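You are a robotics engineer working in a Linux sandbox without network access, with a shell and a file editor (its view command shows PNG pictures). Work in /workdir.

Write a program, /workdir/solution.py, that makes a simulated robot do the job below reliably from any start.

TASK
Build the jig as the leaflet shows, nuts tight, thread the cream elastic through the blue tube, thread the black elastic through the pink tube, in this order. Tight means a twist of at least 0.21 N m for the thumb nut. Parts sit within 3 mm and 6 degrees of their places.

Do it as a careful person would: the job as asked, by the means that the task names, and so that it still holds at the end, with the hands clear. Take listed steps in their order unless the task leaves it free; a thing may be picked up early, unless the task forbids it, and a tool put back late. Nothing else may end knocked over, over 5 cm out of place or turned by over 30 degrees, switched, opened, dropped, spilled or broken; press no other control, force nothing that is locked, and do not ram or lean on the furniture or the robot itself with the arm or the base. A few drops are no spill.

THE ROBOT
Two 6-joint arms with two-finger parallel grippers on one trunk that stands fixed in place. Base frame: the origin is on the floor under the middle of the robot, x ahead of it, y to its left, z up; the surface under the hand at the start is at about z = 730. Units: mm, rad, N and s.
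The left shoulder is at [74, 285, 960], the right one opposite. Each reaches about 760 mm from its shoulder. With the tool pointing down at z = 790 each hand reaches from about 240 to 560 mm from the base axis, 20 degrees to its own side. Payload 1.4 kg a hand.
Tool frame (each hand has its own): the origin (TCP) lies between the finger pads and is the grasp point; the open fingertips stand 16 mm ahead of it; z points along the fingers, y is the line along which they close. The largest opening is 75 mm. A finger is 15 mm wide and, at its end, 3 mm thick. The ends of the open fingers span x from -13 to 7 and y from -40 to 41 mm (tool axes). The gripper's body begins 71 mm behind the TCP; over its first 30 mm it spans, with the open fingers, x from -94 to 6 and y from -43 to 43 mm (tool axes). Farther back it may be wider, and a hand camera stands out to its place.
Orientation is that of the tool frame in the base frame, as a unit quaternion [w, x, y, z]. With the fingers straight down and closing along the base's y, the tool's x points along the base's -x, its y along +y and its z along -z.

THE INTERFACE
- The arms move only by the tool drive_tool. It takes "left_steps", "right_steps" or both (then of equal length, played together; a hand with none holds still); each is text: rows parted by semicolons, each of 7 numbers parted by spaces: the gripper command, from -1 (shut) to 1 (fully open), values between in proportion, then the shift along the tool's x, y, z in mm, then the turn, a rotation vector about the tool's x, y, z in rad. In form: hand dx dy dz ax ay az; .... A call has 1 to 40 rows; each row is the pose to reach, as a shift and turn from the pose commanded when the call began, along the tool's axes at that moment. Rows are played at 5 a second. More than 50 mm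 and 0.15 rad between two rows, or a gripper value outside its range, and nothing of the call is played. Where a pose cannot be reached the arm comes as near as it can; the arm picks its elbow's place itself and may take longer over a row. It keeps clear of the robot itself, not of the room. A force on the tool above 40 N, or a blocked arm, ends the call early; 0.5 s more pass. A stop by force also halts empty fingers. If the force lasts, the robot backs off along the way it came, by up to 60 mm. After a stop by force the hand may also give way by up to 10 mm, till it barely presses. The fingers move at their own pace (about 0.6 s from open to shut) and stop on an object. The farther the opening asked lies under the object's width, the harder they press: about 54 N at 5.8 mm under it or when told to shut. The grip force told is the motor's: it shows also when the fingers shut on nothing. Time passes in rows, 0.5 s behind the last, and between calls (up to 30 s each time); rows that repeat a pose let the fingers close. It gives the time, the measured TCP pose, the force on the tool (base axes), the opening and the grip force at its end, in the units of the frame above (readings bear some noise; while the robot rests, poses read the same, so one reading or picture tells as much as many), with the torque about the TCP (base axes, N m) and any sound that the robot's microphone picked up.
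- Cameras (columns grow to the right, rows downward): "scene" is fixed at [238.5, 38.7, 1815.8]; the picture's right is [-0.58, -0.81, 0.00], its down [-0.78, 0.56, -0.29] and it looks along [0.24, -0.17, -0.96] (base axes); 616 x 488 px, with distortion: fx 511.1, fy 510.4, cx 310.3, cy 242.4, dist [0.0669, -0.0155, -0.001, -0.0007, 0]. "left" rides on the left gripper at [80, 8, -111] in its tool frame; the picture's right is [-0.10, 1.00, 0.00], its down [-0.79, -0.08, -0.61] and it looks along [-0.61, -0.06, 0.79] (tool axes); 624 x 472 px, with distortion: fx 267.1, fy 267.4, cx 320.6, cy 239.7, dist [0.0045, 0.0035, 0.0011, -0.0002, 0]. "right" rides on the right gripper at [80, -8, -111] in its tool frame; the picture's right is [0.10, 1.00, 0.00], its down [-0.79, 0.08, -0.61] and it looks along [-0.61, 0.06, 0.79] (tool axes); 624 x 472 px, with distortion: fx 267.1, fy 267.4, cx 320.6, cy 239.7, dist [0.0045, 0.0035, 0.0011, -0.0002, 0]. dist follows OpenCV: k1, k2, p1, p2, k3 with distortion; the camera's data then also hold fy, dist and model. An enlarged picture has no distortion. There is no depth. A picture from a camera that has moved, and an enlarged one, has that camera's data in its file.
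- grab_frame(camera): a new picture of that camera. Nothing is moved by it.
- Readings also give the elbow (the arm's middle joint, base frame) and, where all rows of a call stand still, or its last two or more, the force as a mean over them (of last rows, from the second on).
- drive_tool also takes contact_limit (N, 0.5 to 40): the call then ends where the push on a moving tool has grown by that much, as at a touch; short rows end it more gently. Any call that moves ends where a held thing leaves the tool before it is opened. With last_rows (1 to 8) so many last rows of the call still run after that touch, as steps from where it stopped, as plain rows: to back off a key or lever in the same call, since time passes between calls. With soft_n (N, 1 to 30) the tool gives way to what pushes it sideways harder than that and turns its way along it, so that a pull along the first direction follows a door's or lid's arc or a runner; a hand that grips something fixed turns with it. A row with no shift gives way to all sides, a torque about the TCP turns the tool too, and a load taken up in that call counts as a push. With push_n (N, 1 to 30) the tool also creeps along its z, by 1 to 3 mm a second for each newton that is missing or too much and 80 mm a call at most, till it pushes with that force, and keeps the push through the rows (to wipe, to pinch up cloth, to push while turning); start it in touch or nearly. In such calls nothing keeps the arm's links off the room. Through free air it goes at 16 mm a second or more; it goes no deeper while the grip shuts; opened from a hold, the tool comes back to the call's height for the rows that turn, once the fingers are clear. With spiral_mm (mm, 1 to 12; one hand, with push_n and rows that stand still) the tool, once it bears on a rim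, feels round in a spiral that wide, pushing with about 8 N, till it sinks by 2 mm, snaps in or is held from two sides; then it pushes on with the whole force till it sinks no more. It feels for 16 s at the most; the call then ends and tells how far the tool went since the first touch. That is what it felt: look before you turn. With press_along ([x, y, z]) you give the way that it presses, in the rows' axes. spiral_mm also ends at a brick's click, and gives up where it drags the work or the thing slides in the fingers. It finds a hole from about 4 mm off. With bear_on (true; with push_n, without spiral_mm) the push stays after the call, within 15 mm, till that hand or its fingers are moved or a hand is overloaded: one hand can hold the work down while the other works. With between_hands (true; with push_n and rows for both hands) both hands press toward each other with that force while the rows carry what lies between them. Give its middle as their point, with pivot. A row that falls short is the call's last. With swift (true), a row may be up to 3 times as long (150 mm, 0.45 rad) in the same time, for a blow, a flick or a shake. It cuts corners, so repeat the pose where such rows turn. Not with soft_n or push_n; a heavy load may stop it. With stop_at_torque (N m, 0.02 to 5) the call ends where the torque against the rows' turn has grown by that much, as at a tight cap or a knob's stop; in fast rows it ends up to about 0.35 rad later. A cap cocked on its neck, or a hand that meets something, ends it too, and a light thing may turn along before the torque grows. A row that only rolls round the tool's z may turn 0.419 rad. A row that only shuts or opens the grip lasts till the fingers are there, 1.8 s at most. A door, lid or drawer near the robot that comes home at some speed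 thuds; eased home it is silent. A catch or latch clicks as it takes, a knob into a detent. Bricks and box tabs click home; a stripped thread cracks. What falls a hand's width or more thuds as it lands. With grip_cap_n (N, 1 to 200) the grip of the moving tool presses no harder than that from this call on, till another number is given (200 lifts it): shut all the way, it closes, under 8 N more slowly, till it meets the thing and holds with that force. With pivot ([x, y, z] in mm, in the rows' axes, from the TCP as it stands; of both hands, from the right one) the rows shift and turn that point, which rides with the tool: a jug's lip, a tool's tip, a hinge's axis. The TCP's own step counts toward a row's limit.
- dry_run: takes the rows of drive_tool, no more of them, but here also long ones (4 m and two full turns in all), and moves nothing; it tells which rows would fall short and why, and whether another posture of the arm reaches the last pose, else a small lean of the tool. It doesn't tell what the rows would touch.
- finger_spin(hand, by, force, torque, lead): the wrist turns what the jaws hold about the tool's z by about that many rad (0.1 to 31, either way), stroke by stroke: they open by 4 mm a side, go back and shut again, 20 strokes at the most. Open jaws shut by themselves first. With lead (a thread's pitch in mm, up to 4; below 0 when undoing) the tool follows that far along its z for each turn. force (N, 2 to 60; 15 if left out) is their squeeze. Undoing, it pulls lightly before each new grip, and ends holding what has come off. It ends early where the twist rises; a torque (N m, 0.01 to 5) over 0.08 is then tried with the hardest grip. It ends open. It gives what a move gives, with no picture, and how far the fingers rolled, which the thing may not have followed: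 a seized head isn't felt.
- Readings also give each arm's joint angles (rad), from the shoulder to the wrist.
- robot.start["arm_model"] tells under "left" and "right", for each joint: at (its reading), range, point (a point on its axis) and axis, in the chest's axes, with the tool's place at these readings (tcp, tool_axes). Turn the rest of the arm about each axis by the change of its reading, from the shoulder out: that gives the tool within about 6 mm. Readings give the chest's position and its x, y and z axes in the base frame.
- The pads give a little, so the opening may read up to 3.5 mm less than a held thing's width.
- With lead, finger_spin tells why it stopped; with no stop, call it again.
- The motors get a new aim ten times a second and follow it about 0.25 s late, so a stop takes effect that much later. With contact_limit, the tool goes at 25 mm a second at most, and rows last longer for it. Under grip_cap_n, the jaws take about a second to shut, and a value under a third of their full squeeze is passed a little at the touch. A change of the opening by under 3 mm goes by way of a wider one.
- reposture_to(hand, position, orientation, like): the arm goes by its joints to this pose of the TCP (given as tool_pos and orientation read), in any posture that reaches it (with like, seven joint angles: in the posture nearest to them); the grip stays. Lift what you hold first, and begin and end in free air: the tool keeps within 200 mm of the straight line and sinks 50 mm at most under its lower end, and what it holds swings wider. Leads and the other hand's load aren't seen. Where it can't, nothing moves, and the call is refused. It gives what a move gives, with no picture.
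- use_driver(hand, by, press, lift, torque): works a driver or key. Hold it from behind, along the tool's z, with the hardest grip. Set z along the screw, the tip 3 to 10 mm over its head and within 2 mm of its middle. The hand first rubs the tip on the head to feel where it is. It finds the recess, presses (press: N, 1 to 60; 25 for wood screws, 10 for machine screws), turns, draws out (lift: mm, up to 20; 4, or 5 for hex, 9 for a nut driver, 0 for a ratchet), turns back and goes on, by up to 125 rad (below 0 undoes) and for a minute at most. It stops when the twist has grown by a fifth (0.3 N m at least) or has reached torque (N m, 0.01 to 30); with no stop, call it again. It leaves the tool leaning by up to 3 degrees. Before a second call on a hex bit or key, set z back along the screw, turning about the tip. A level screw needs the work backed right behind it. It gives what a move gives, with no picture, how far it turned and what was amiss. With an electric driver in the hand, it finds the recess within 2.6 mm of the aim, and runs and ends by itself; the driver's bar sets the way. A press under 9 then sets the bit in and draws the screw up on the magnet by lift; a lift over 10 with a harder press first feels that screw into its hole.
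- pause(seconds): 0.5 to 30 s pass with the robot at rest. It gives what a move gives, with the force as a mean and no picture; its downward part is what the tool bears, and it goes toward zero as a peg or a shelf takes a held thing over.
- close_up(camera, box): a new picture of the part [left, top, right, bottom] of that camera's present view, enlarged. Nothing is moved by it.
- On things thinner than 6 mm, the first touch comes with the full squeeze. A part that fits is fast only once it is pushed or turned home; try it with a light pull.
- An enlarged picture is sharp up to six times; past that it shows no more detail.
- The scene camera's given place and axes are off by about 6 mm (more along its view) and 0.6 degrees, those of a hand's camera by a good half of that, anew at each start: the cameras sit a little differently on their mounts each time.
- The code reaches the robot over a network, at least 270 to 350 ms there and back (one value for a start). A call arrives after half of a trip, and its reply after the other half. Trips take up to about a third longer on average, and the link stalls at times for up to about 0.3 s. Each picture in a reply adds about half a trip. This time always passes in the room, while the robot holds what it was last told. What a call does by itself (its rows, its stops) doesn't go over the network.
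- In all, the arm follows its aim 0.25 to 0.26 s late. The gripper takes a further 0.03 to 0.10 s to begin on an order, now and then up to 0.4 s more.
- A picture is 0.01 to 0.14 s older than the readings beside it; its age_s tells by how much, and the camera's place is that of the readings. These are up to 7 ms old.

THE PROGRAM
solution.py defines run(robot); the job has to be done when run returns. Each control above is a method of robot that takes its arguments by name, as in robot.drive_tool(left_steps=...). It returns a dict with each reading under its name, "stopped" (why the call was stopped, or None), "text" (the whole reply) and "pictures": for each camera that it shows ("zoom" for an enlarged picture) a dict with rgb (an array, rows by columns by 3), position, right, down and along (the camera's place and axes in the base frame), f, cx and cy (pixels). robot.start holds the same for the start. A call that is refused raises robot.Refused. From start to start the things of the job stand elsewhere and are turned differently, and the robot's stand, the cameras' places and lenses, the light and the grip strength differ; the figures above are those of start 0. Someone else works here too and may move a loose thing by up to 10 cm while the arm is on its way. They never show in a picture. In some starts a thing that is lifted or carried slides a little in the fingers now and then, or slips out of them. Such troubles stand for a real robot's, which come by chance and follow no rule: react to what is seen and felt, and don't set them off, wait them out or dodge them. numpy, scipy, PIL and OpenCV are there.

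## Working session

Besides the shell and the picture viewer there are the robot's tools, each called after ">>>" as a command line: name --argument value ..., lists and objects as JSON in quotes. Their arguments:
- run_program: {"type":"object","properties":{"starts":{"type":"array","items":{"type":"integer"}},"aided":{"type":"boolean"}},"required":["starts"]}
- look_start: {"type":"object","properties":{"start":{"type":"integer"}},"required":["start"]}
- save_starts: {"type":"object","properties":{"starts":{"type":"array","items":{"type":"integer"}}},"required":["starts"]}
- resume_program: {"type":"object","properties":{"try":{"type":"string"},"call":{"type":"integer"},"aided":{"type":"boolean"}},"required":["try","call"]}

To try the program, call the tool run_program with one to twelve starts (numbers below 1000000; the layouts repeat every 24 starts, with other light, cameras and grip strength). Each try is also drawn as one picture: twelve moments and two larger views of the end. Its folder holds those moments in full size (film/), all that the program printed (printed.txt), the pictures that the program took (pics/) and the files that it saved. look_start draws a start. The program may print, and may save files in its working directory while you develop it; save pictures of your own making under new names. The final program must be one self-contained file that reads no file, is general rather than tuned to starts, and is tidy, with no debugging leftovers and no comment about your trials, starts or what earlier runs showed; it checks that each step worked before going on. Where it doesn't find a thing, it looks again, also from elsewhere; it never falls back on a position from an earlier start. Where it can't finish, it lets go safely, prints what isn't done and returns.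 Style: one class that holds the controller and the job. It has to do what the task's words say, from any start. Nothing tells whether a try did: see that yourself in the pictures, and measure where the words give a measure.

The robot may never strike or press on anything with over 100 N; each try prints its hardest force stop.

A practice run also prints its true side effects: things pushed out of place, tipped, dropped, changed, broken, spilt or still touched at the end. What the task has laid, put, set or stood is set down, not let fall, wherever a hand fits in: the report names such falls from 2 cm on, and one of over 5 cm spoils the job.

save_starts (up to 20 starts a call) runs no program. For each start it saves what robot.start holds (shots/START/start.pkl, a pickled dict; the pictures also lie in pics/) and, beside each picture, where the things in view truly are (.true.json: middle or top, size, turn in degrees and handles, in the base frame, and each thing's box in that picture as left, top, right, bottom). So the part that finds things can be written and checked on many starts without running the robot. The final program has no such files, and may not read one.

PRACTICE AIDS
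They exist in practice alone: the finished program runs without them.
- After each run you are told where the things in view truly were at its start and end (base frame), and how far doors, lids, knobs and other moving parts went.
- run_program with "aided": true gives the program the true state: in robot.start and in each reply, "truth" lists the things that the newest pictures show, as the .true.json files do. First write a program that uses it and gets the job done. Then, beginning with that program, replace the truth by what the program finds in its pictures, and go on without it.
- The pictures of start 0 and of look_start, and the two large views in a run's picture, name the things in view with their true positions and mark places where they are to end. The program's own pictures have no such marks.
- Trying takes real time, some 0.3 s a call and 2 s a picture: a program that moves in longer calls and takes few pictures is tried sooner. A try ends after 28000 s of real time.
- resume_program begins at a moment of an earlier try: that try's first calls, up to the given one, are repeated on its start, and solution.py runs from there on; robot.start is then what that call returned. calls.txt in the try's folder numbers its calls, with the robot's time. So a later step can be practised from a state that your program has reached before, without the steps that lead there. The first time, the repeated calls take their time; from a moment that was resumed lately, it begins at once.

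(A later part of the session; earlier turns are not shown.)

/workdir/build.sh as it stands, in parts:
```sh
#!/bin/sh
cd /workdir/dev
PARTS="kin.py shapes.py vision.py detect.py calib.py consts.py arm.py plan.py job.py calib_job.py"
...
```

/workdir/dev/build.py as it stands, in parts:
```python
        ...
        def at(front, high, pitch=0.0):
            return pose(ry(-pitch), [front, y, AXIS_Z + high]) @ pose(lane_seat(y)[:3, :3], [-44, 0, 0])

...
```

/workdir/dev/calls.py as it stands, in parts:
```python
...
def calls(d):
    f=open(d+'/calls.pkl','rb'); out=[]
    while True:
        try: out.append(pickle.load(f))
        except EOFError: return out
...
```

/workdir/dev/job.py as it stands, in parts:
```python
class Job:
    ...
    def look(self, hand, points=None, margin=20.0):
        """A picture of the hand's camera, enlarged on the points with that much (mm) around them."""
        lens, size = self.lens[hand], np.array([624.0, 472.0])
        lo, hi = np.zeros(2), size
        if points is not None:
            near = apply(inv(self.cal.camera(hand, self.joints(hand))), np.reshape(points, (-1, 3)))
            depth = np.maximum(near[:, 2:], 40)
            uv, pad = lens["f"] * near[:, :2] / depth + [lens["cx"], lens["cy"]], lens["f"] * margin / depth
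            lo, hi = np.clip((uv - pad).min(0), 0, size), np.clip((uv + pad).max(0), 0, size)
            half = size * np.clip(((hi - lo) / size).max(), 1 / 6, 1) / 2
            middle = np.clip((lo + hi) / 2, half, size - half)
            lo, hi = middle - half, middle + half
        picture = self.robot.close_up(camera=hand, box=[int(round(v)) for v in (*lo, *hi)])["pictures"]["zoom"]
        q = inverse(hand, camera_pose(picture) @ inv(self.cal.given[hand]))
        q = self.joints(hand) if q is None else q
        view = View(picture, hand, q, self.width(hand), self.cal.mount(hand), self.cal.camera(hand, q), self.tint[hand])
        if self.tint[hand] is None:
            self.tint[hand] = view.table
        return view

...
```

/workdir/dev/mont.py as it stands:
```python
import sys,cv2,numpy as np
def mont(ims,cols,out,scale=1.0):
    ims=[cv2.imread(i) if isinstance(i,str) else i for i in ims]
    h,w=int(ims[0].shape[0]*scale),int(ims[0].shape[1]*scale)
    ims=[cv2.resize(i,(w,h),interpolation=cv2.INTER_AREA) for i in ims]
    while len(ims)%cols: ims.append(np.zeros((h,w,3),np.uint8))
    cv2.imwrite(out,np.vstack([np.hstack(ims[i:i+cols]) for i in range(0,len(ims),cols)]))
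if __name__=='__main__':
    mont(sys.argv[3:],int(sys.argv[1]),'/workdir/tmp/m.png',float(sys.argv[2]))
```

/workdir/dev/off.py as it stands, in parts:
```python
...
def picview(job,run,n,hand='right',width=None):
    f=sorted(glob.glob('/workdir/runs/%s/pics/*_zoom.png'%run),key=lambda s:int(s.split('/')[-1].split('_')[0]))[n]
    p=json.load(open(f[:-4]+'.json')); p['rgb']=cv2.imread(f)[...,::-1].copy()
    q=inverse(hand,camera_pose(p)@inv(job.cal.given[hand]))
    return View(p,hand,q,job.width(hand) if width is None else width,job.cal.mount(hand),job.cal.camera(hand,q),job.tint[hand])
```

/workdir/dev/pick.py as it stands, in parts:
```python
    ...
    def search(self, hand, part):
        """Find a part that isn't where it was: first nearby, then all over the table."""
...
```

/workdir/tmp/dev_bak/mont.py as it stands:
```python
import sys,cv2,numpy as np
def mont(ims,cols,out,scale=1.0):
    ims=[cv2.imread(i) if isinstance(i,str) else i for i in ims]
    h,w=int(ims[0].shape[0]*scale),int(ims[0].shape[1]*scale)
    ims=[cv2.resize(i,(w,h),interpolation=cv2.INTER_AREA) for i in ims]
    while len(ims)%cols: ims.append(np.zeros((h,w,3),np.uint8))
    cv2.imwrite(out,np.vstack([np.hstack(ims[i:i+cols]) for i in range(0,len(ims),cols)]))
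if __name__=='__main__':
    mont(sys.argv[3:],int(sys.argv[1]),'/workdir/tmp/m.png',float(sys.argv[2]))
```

View /workdir/runs/034_start69/film.png

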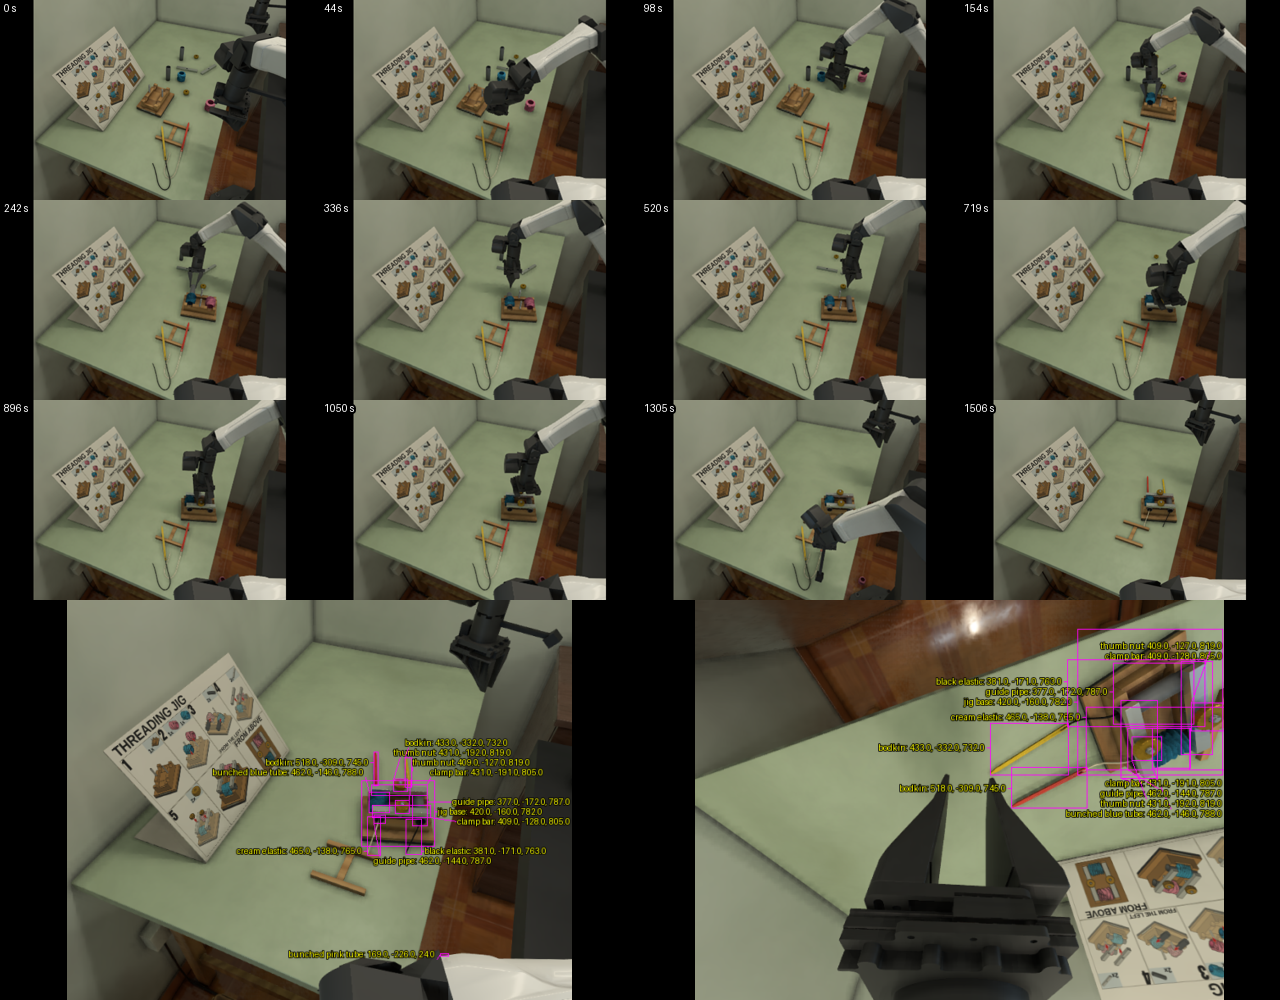

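```bash
cd /workdir; cat > dev/at.py <<'E'
"""at.py run t0 t1 [cols] [scale] [every]: zoom pictures of a try between two robot times -> tmp/m.png"""
import sys,cv2,os
sys.path.insert(0,'/workdir/dev')
from mont import mont
d='/workdir/runs/'+sys.argv[1]; t0,t1=map(float,sys.argv[2:4]); a=sys.argv[4:]+['4','0.5','1'][len(sys.argv)-4:]
ims=[]
for l in open(d+'/calls.txt'):
    w=l.split()
    if w[3]=='close_up' and t0<=float(w[1])<=t1:
        f=d+'/pics/%03d_zoom.png'%int(w[0])
        if os.path.exists(f):
            im=cv2.imread(f); cv2.putText(im,'#%s %ss'%(w[0],w[1]),(4,462),0,0.9,(255,255,255),2); ims.append(im)
ims=ims[::int(a[2])]; print(len(ims))
mont(ims,min(int(a[0]),len(ims)),'/workdir/tmp/m.png',float(a[1]))
E
python3 dev/at.py 034_start69 300 420 5 0.45
```

```text
7
```

View /workdir/tmp/m.png

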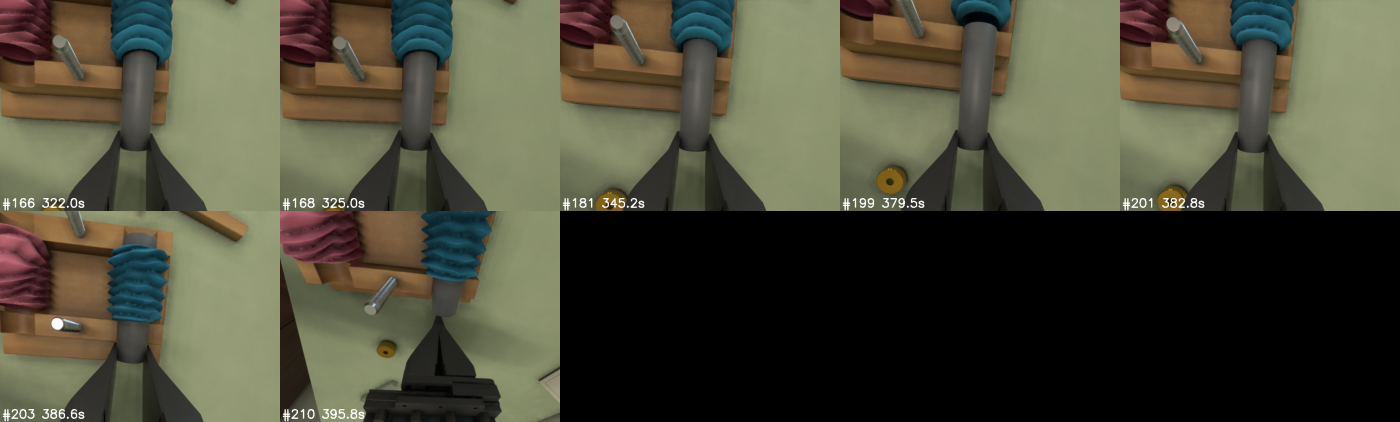

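```bash
cd /workdir; ls runs/034_start69/pics/*.png | wc -l; grep -c close_up runs/034_start69/calls.txt; ls runs/034_start69/pics/*.png | sed 's/.*\///;s/_.*//' | tr '\n' ' ' | cut -c1-900; echo; python3 dev/at.py 034_start69 396 520 5 0.45
```

```text
191
188
000 000 000 004 006 009 011 014 016 019 022 024 027 030 033 036 048 060 070 072 075 081 092 095 097 105 113 122 124 126 134 140 143 145 147 149 153 159 162 164 166 168 172 179 181 184 186 188 190 193 199 201 203 210 215 217 219 227 235 237 239 241 243 247 251 253 255 257 259 263 269 271 273 275 277 281 287 289 291 299 301 308 312 314 316 322 328 330 337 339 341 347 350 357 361 364 366 368 370 373 378 381 391 396 399 402 404 407 412 414 416 423 426 428 430 433 437 443 448 453 459 464 470 476 482 487 492 498 509 511 513 515 517 528 535 538 540 543 547 553 558 564 569 574 580 585 590 595 601 606 616 618 621 624 626 628 630 632 634 636 638 640 643 645 647 649 651 654 661 663 666 678 680 682 692 694 696 699 701 703 705 707 709 716 718 731 733 735 744 746 748 

8
```

View /workdir/tmp/m.png

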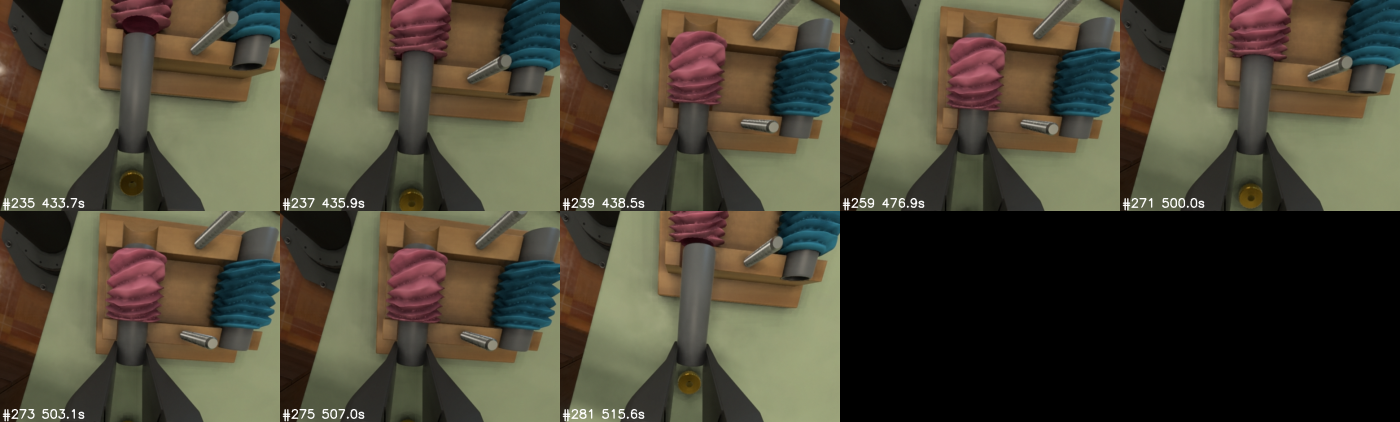

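```bash
cd /workdir; cat > dev/at.py <<'E'
"""at.py run t0 t1 [cols] [scale] [every]: zoom pictures of a try between two robot times -> tmp/m.png"""
import sys,cv2,os,glob
sys.path.insert(0,'/workdir/dev')
from mont import mont
d='/workdir/runs/'+sys.argv[1]; t0,t1=map(float,sys.argv[2:4]); a=sys.argv[4:]+['4','0.5','1'][len(sys.argv)-4:]
F=sorted(glob.glob(d+'/pics/*_zoom.png'),key=lambda s:int(s.split('/')[-1].split('_')[0]))
C=[l.split() for l in open(d+'/calls.txt') if l.split()[3]=='close_up']; ims=[]
for i,(w,f) in enumerate(zip(C,F)):
    if t0<=float(w[1])<=t1:
        im=cv2.imread(f); cv2.putText(im,'v%d #%s %ss'%(i,w[0],w[1]),(4,462),0,0.9,(255,255,255),2); ims.append(im)
ims=ims[::int(a[2])]; print(len(ims))
mont(ims,min(int(a[0]),len(ims)),'/workdir/tmp/m.png',float(a[1]))
E
python3 dev/at.py 034_start69 405 530 6 0.38
```

```text
22
```

View /workdir/tmp/m.png

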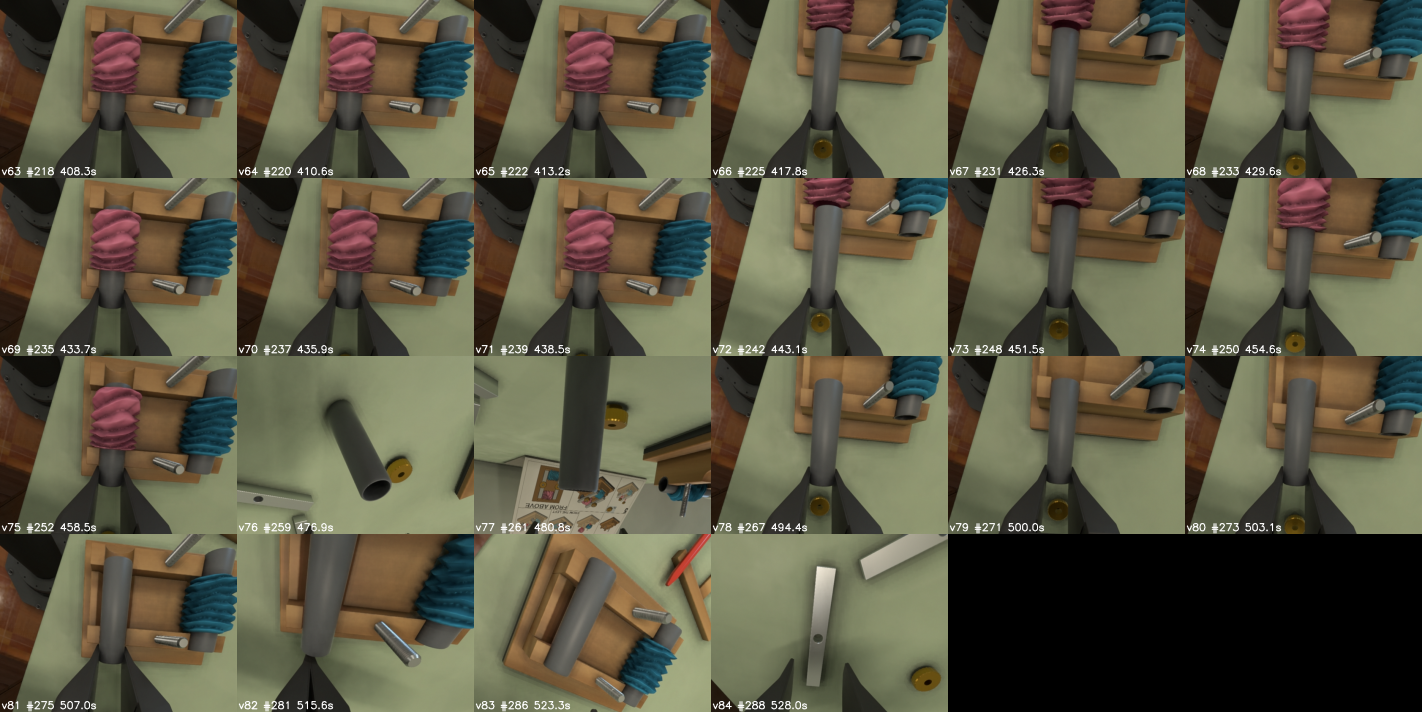

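```bash
cd /workdir; for s in 65 70; do ls runs/034_start$s/film | tr '\n' ' '; echo; done; python3 dev/at.py 034_start65 190 420 8 0.28; cp tmp/m.png tmp/m1.png;  python3 dev/at.py 034_start70 240 500 8 0.28; grep -h " front " runs/033_start49/log.txt | cut -c1-130 | head -40
```

```text
00_0s.png 01_58s.png 02_101s.png 03_168s.png 04_266s.png 05_421s.png 06_579s.png 07_810s.png 08_1011s.png 09_1245s.png 10_1458s.png 11_1768s.png 
00_0s.png 01_54s.png 02_109s.png 03_177s.png 04_282s.png 05_444s.png 06_681s.png 07_840s.png 08_1039s.png 09_1288s.png 10_1587s.png 11_1905s.png 
32
46
 193.6 #93     front [-33.8   0.3   2.5] [57.  -0.4  0.7] [-2.3  0.4  3. ]
 197.0 #95     front [-13.5   0.3   0. ] [57.  -0.1  1.1] [-1.4 -1.6 -0.4]
 200.8 #97     front [25.8  0.1  1.8] [56.9 -0.4  2.4] [-2.  -2.6 -0.8]
 203.3 #99     front [25.8  0.   2.2] [56.9 -0.5  2.9] [-1.5 -0.6 -2.6]
 205.8 #101     front [25.7 -0.1  1.9] [57.  -0.5  1.7] [-1.6 -2.1 -2. ]
 205.8 #101     front [25.7 -0.1  1.9] [57.  -0.5  1.7] [-1.6 -2.1 -2. ]
 220.9 #111     front [-31.2   0.9   0.5] [57.   0.2 -0.7] [0.3 0.5 1.1]
 224.2 #113     front [-13.1   0.2   1. ] [57.   0.3  0.5] [ 0.  -2.4  0.3]
 228.0 #115     front [25.7  0.9 -0.9] [57.  -0.2 -0.4] [-3.4 -1.7 -0.1]
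 230.8 #117     front [25.5  0.8  0.5] [57.  -0.1  0.2] [-2.3  0.7  1.4]
 233.4 #119     front [25.5  0.8  1.3] [57.   0.2  0.6] [-1.2  3.9  0.1]
 233.4 #119     front [25.5  0.8  1.3] [57.   0.2  0.6] [-1.2  3.9  0.1]
 246.8 #128     front [-32.1   0.    0.2] [57.  -0.   0.7] [0.1 0.  0.1]
 249.9 #130     front [-11.2   0.4  -0.7] [57.  -0.1  1.1] [-1.2 -2.3 -0.9]
 253.8 #132     front [25.7  0.9 -0.6] [57.  -0.2  0.3] [-3.2 -2.1 -0. ]
 256.3 #134     front [25.8  1.  -0.7] [57.  -0.1  0.2] [-1.9 -1.8 -0.4]
 258.7 #136     front [25.8  1.2 -0.7] [57.   0.  -0.1] [-3.1 -1.1 -0.4]
 258.7 #136     front [25.8  1.2 -0.7] [57.   0.  -0.1] [-3.1 -1.1 -0.4]
 270.4 #144     front [-31.5   0.    0.5] [57.  -0.2  0.6] [0.2 0.1 0.6]
 273.6 #146     front [-10.5   0.5  -0. ] [57.   0.3  0.6] [-0.8 -0.6 -1.1]
 277.5 #148     front [25.5  0.5  0.1] [57.  -0.2  1.3] [-1.9 -1.9 -0.6]
 279.9 #150     front [25.5  0.3 -0.2] [57.  -0.3  0.8] [-3.3 -1.8 -1.3]
 282.4 #152     front [25.5  0.5 -0.5] [57.  -0.2  0.1] [-2.6 -2.3 -0.9]
 282.4 #152     front [25.5  0.5 -0.5] [57.  -0.2  0.1] [-2.6 -2.3 -0.9]
 329.7 #174     front [-33.5   0.2   0.1] [57.  -0.3  1. ] [-1.1  1.6  3.1]
 333.2 #176     front [-10.8   0.2  -0.6] [57.  -0.2  2. ] [-1.3 -2.8 -1. ]
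 337.1 #178     front [26.3  0.3  0.4] [57.  -0.4  0.4] [-3.6 -2.3 -0.6]
 384.0 #204     front [-31.1   0.9  -0.9] [57.  -0.4 -1. ] [-1.3  1.5  2.6]
 387.2 #206     front [-11.    0.8  -0.5] [57.   0.   0.7] [-1.6 -1.3 -1.1]
 391.1 #208     front [26.8  0.7  3.7] [57.  -0.5  1.4] [-4.2 -0.9 -0.9]
```

View /workdir/tmp/m1.png

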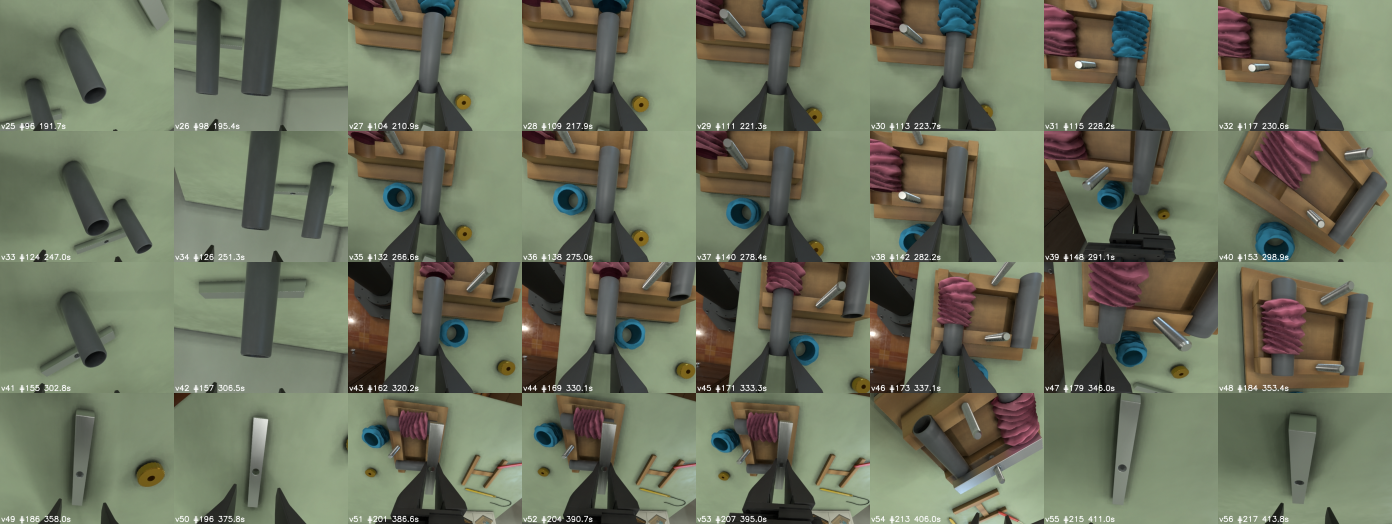

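View /workdir/tmp/m.png

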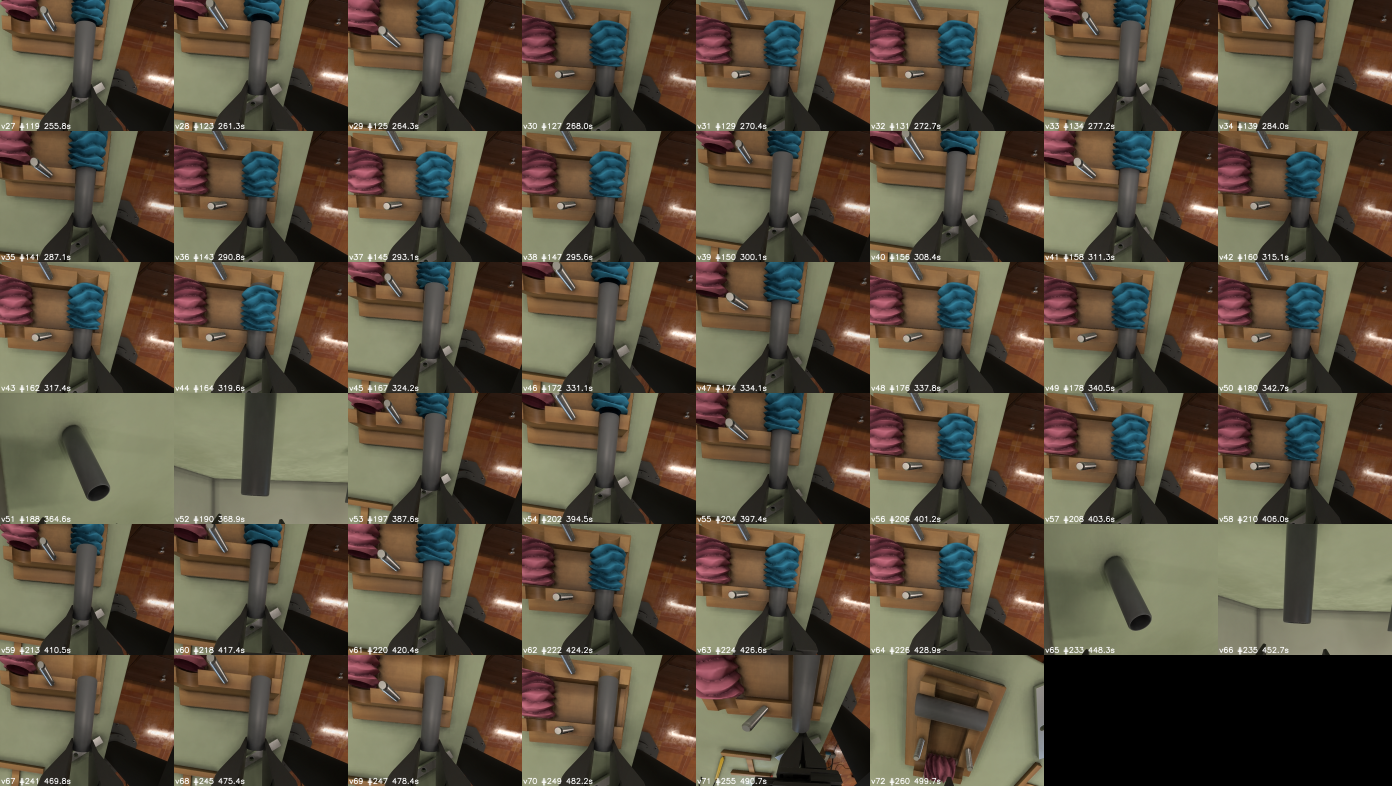

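```bash
cd /workdir; python3 - <<'E'
import glob,re,numpy as np
rows=[]
for f in sorted(glob.glob('runs/03[123]_*/log.txt')):
    prev=None; out=[]
    for l in open(f):
        m=re.search(r' front \[([^\]]*)\] \[([^\]]*)\] \[([^\]]*)\]',l)
        if m:
            v=np.array((m[1]+' '+m[2]+' '+m[3]).split(),float)
            if v[0]>15 and prev is not None and prev[0]<15: out.append('%.1f/%.1f/%.1f(p%.1f)'%(v[0],v[1],v[2],v[5])); rows.append(v)
            prev=v
    print(f.split('/')[1],' '.join(out))
R=np.array(rows); print(len(R),np.percentile(R[:,0],[5,25,50,75,95]),np.percentile(R[:,2],[5,25,50,75,95]))
E
grep -n "enter_tube" -A60 runs/033_start49/log.txt | sed -n 1,62p | cut -c1-170 | grep -v "look right\|see_held\|gauge"
```

```text
031_start0 26.7/1.2/0.0(p-0.2) 28.8/0.9/0.1(p0.8)
031_start1 31.1/2.0/-0.0(p0.6) 29.0/1.9/0.5(p1.5)
031_start10 28.5/-1.9/1.3(p0.5) 27.7/-1.7/2.0(p0.7)
031_start11 27.4/-0.5/0.2(p1.6) 26.6/-0.4/1.8(p0.5)
031_start26 
031_start28 
031_start3 28.7/2.1/1.8(p0.9) 29.4/1.7/0.1(p0.8)
031_start33 
031_start5 25.7/0.8/2.5(p0.8) 26.1/0.1/1.6(p1.8)
031_start6 27.1/-2.3/2.9(p0.3) 26.2/-1.5/-1.3(p1.7)
031_start7 29.3/1.4/1.8(p2.2) 28.6/1.6/2.8(p1.1)
031_start8 30.5/-1.0/3.4(p0.7) 28.8/-1.8/-0.7(p2.6)
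032_start24 29.7/-2.0/1.7(p2.0) 29.9/-0.7/2.1(p1.6)
032_start25 28.5/0.0/3.9(p2.9) 29.7/0.2/2.9(p1.1)
032_start26 28.8/-0.3/2.6(p2.3) 28.1/0.9/3.1(p1.6)
032_start27 28.1/1.7/1.9(p2.1) 28.3/1.3/1.1(p1.1)
032_start28 29.6/0.6/2.1(p0.6) 31.6/-0.5/3.7(p-0.2)
032_start29 29.9/1.7/4.6(p1.9) 31.2/2.2/3.1(p1.4)
032_start30 29.2/-0.8/3.8(p1.0) 26.5/-1.2/1.1(p2.0)
032_start31 26.9/0.2/0.2(p0.9) 29.7/1.8/3.7(p0.1)
032_start32 29.0/-1.0/3.7(p1.2) 27.5/-1.9/2.9(p1.0)
032_start33 29.0/-0.8/4.7(p2.5) 30.3/-0.6/4.3(p1.4)
032_start34 28.6/-2.5/1.8(p1.8) 28.7/-1.4/3.4(p2.0)
032_start35 29.3/0.5/1.5(p1.1) 29.9/0.3/2.8(p0.8)
033_start32 28.3/-1.8/2.2(p0.7) 28.8/-1.8/-1.0(p-0.0)
033_start48 28.4/-1.3/6.2(p1.9) 29.1/-1.4/0.7(p1.0)
033_start49 25.8/0.1/1.8(p2.4) 25.7/0.9/-0.9(p-0.4) 25.7/0.9/-0.6(p0.3) 25.5/0.5/0.1(p1.3) 26.3/0.3/0.4(p0.4) 26.8/0.7/3.7(p1.4)
033_start50 26.5/1.2/0.7(p0.5) 27.6/1.1/2.6(p0.7)
033_start51 29.4/-1.7/-0.4(p0.4) 29.8/-0.8/4.7(p1.9)
033_start52 27.7/0.7/-0.7(p0.1) 26.3/0.8/3.0(p1.6)
033_start53 27.2/-1.5/4.6(p2.8) 27.5/-1.0/2.7(p0.7)
033_start54 29.8/-1.2/3.1(p3.5) 30.4/-0.4/3.5(p1.9)
033_start55 26.9/-0.3/0.0(p0.5) 28.5/0.2/2.5(p0.5)
033_start57 29.5/-0.9/2.7(p0.1) 28.3/-1.2/1.4(p0.7)
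033_start58 29.8/-1.5/1.2(p0.4) 29.0/-1.4/4.2(p1.9)
033_start59 28.0/1.4/1.3(p3.2) 28.7/1.9/5.8(p2.3)
70 [25.745 27.25  28.6   29.4   30.455] [-0.7    0.7    2.05   3.1    4.655]
210: 178.9 #86    enter_tube right -45.00
211- 178.9 #86     hover right [-78.0 -45.0 73.0|z 1.00 0.00 -0.00]
212- 186.4 #87      travel right [447.6 -296.3 816.5|z 0.05 0.42 -0.91] off [-3.9 -0.8 -5.1] 1.4deg F [-0.3  0.2  1.1] w 23.70 -> None cpu 0.8
216- 186.4 #88       base_in v25 0.05 -> [-0.6 -0.1 -0.3  0.1 -0.1 -0.1] fit(0.90 n176 c0.41 [414.3 -175.7 729.6|z 0.00 -0.00 1.00]) cpu 0.1
218- 188.8 #89      line right [447.3 -296.5 809.2|z 0.05 0.40 -0.92] off [ 0.9  0.4 -0. ] 0.5deg F [ 0.6 -0.3  0.9] w 23.70 -> True
219- 188.8 #89      settle right [447.3 -296.5 809.2|z 0.05 0.40 -0.92] off [ 0.9  0.4 -0. ] 0.5deg F [ 0.6 -0.3  0.9] w 23.70 -> 0.77
220- 188.8 #89     hover -> [414.2 -175.6 729.7|z 0.00 -0.00 1.00]
221- 193.6 #92     settle right [447.5 -294.5 794.2|z 0.05 0.40 -0.92] off [-0.8  0.4  1.6] 0.3deg F [-0.6 -2.3  3. ] w 23.70 -> 2.05
225- 193.6 #93      base_in v26 0.05 -> [ 0.9  0.5 -0.7  0.1  0.   0.2] fit(0.96 n155 c0.37 [413.7 -173.9 729.2|z 0.00 0.00 1.00]) cpu 0.0
227- 193.6 #93     front [-33.8   0.3   2.5] [57.  -0.4  0.7] [-2.3  0.4  3. ]
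231- 197.0 #95      base_in v27 0.05 -> [ 1.  -0.1  0.5 -0.3  0.1  0.1] fit(0.85 n164 c0.39 [414.4 -173.6 730.6|z -0.00 0.00 1.00]) cpu 0.0
233- 197.0 #95     front [-13.5   0.3   0. ] [57.  -0.1  1.1] [-1.4 -1.6 -0.4]
237- 200.8 #97      base_in v28 0.05 -> [ 1.1 -0.5  0.9 -0.2 -0.2  0.1] fit(0.88 n175 c0.47 [414.9 -173.5 731.0|z -0.00 -0.00 1.00]) cpu 0.0
239- 200.8 #97     front [25.8  0.1  1.8] [56.9 -0.4  2.4] [-2.  -2.6 -0.8]
243- 203.3 #99      base_in v29 0.05 -> [ 0.8 -0.1  1.1 -0.2 -0.1  0.1] fit(0.85 n173 c0.47 [414.5 -173.7 731.2|z -0.00 -0.00 1.00]) cpu 0.0
245- 203.3 #99     front [25.8  0.   2.2] [56.9 -0.5  2.9] [-1.5 -0.6 -2.6]
249- 205.8 #101      base_in v30 0.05 -> [ 1.2 -0.1  1.  -0.1 -0.2  0.1] fit(0.90 n166 c0.45 [414.4 -173.2 731.1|z -0.00 -0.00 1.00]) cpu 0.1
251- 205.8 #101     front [25.7 -0.1  1.9] [57.  -0.5  1.7] [-1.6 -2.1 -2. ]
252- 205.8 #101     front [25.7 -0.1  1.9] [57.  -0.5  1.7] [-1.6 -2.1 -2. ]
253: 208.9 #102    enter_tube right -45.00
254- 208.9 #102     hover right [-78.0 -45.0 73.0|z 1.00 0.00 -0.00]
255- 210.6 #103      travel right [447.4 -294.3 818.6|z 0.04 0.35 -0.93] off [-3.2 -0.6 -3.4] 0.9deg F [ 2.8 -1.3 -0.3] w 23.70 -> None cpu 0.0
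259- 210.6 #104       base_in v31 0.05 -> [0.6 0.9 0.1 0.1 0.1 0.1] fit(0.92 n173 c0.41 [413.3 -173.7 730.1|z 0.00 0.00 1.00]) cpu 0.0
261- 212.9 #105      line right [447.1 -293.4 812.4|z 0.04 0.38 -0.93] off [ 0.5 -2.7  0.2] 0.8deg F [-2.2  1.1 -0.2] w 23.70 -> True
262- 217.3 #108      settle right [447.1 -293.4 812.4|z 0.04 0.38 -0.93] off [ 2.5 -0.5 -0.2] 0.7deg F [-0.4 -0.1  0.5] w 23.70 -> 2.50
263- 217.3 #108     hover -> [413.5 -173.7 730.1|z 0.00 0.00 1.00]
264- 220.9 #110     settle right [447.2 -291.4 797.4|z 0.04 0.38 -0.93] off [-0.1  0.6 -0.3] 0.3deg F [-0.5  0.3  1.1] w 23.70 -> 0.85
268- 220.9 #111      base_in v32 0.05 -> [ 0.4  0.5 -1.   0.1  0.1  0.1] fit(0.93 n162 c0.38 [413.9 -173.8 729.0|z 0.00 0.00 1.00]) cpu 0.0
270- 220.9 #111     front [-31.2   0.9   0.5] [57.   0.2 -0.7] [0.3 0.5 1.1]
```

```bash
cd /workdir; python3 - <<'E'
import glob,re,numpy as np
num=lambda s:np.array(s.split(),float)
out=[]
for f in sorted(glob.glob('runs/03[123]_*/log.txt')):
    inn=False
    for l in open(f):
        if 'enter_tube right' in l: inn=True; prev=None; G=None
        if not inn: continue
        m=re.search(r' line right \[([^|]*)\|z ([^\]]*)\]',l)
        if m and G is None: G=num(m[1]); z=num(m[2])
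        m=re.search(r'hover -> \[([^|]*)\|',l)
        if m: B=num(m[1])
        m=re.search(r' front \[([^\]]*)\] \[([^\]]*)\] \[([^\]]*)\]',l)
        if m:
            v=num(m[1]+' '+m[2]+' '+m[3])
            if v[0]>15:
                s=np.hypot(*z[:2]); d=z[:2]/s; x=-np.sqrt(((G-B)[:2]**2).sum()-45**2)
                behind=-34-(x+16*s+7*abs(z[2])); low=G[2]-B[2]-73+16*z[2]+7*s
                out.append((v[0],behind,v[0]-behind,low+v[2]-v[5]/57*behind,v[6])); inn=False
for o in sorted(out)[::3]: print('front %.1f  grip behind %.1f corner x %.1f z %.1f Fx %.1f'%o)
o=np.array(out); print(o.std(0),np.corrcoef(o[:,0],o[:,1])[0,1])
E
```

```text
front 25.5  grip behind 69.4 corner x -43.9 z -6.3 Fx -1.9
front 25.7  grip behind 70.9 corner x -45.2 z -2.1 Fx -3.6
front 26.2  grip behind 70.7 corner x -44.5 z -5.9 Fx -3.6
front 26.5  grip behind 70.6 corner x -44.1 z -4.8 Fx -3.3
front 26.7  grip behind 70.9 corner x -44.2 z -3.6 Fx -0.7
front 26.9  grip behind 71.1 corner x -44.2 z -7.0 Fx -2.7
front 27.4  grip behind 72.0 corner x -44.6 z -8.3 Fx -2.2
front 27.6  grip behind 71.9 corner x -44.3 z -3.5 Fx -2.3
front 28.0  grip behind 71.2 corner x -43.2 z -7.0 Fx -3.8
front 28.3  grip behind 71.1 corner x -42.8 z -2.2 Fx -2.2
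front 28.4  grip behind 76.7 corner x -48.3 z -0.2 Fx -0.3
front 28.5  grip behind 74.1 corner x -45.6 z -3.4 Fx -1.4
front 28.7  grip behind 72.3 corner x -43.6 z -4.1 Fx -2.4
front 28.8  grip behind 71.5 corner x -42.7 z -9.0 Fx -2.8
front 28.8  grip behind 76.3 corner x -47.5 z -4.3 Fx -1.7
front 29.0  grip behind 72.2 corner x -43.2 z -2.0 Fx -1.8
front 29.2  grip behind 73.1 corner x -43.9 z -3.6 Fx -1.2
front 29.4  grip behind 73.9 corner x -44.5 z -4.5 Fx -1.8
front 29.6  grip behind 75.4 corner x -45.8 z -5.3 Fx -0.9
front 29.7  grip behind 75.9 corner x -46.2 z -5.7 Fx -1.4
front 29.8  grip behind 76.4 corner x -46.6 z -0.6 Fx -0.8
front 29.9  grip behind 73.6 corner x -43.7 z -1.9 Fx -0.8
front 30.5  grip behind 72.0 corner x -41.5 z -2.7 Fx -0.9
front 31.6  grip behind 73.0 corner x -41.4 z 1.3 Fx -1.3
[1.45896595 1.66743923 1.32927848 2.12606753 1.05193311] 0.6457652142852108
```

```bash
cd /workdir; python3 - <<'E'
import sys,glob
sys.path.insert(0,'dev')
from mont import mont
L=[]
for r,idx in (('65',(-4,-3,-2,-1)),('70',(-4,-3,-2,-1)),('67',(-5,-3,-2,-1))):
    F=sorted(glob.glob('runs/034_start%s/pics/*_zoom.png'%r),key=lambda s:int(s.split('/')[-1].split('_')[0])); L+=[F[i] for i in idx]
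mont(L,4,'tmp/m.png',0.62)
E
tail -12 runs/034_start65/calls.txt | tr '\n' ';'
```

```text
859 1750.0 s drive_tool;860 1750.3 s close_up;861 1754.5 s drive_tool;862 1754.8 s close_up;863 1757.1 s drive_tool;864 1757.4 s close_up;865 1760.3 s drive_tool;866 1760.7 s close_up;867 1763.1 s drive_tool;868 1763.5 s close_up;869 1766.6 s drive_tool;870 1767.7 s drive_tool;
```

View /workdir/tmp/m.png

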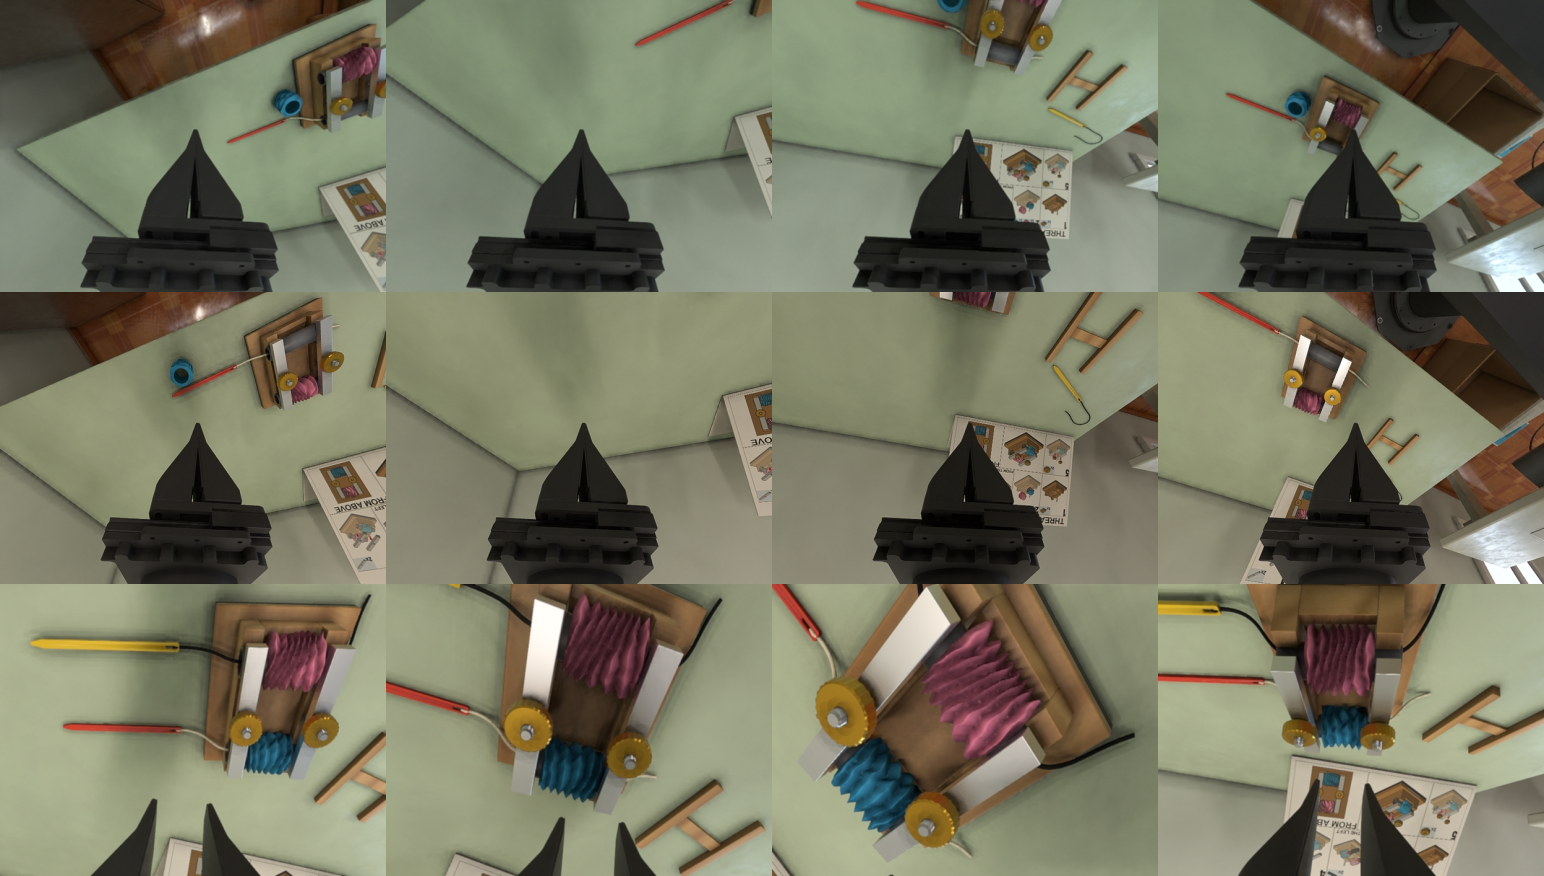

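```bash
cd /workdir
grep -v "drive_tool$\|close_up$" runs/034_start68/calls.txt | head; python3 - <<'E'
import sys,glob,cv2
sys.path.insert(0,'dev')
from mont import mont
mont(['shots/15/pics/000_scene.png','shots/63/pics/000_scene.png','shots/39/pics/000_scene.png','shots/15/pics/000_left.png','shots/15/pics/000_right.png','runs/034_start63/pics/008_zoom.png'],3,'tmp/m.png',0.8)
E
```

```text
(no output)
```

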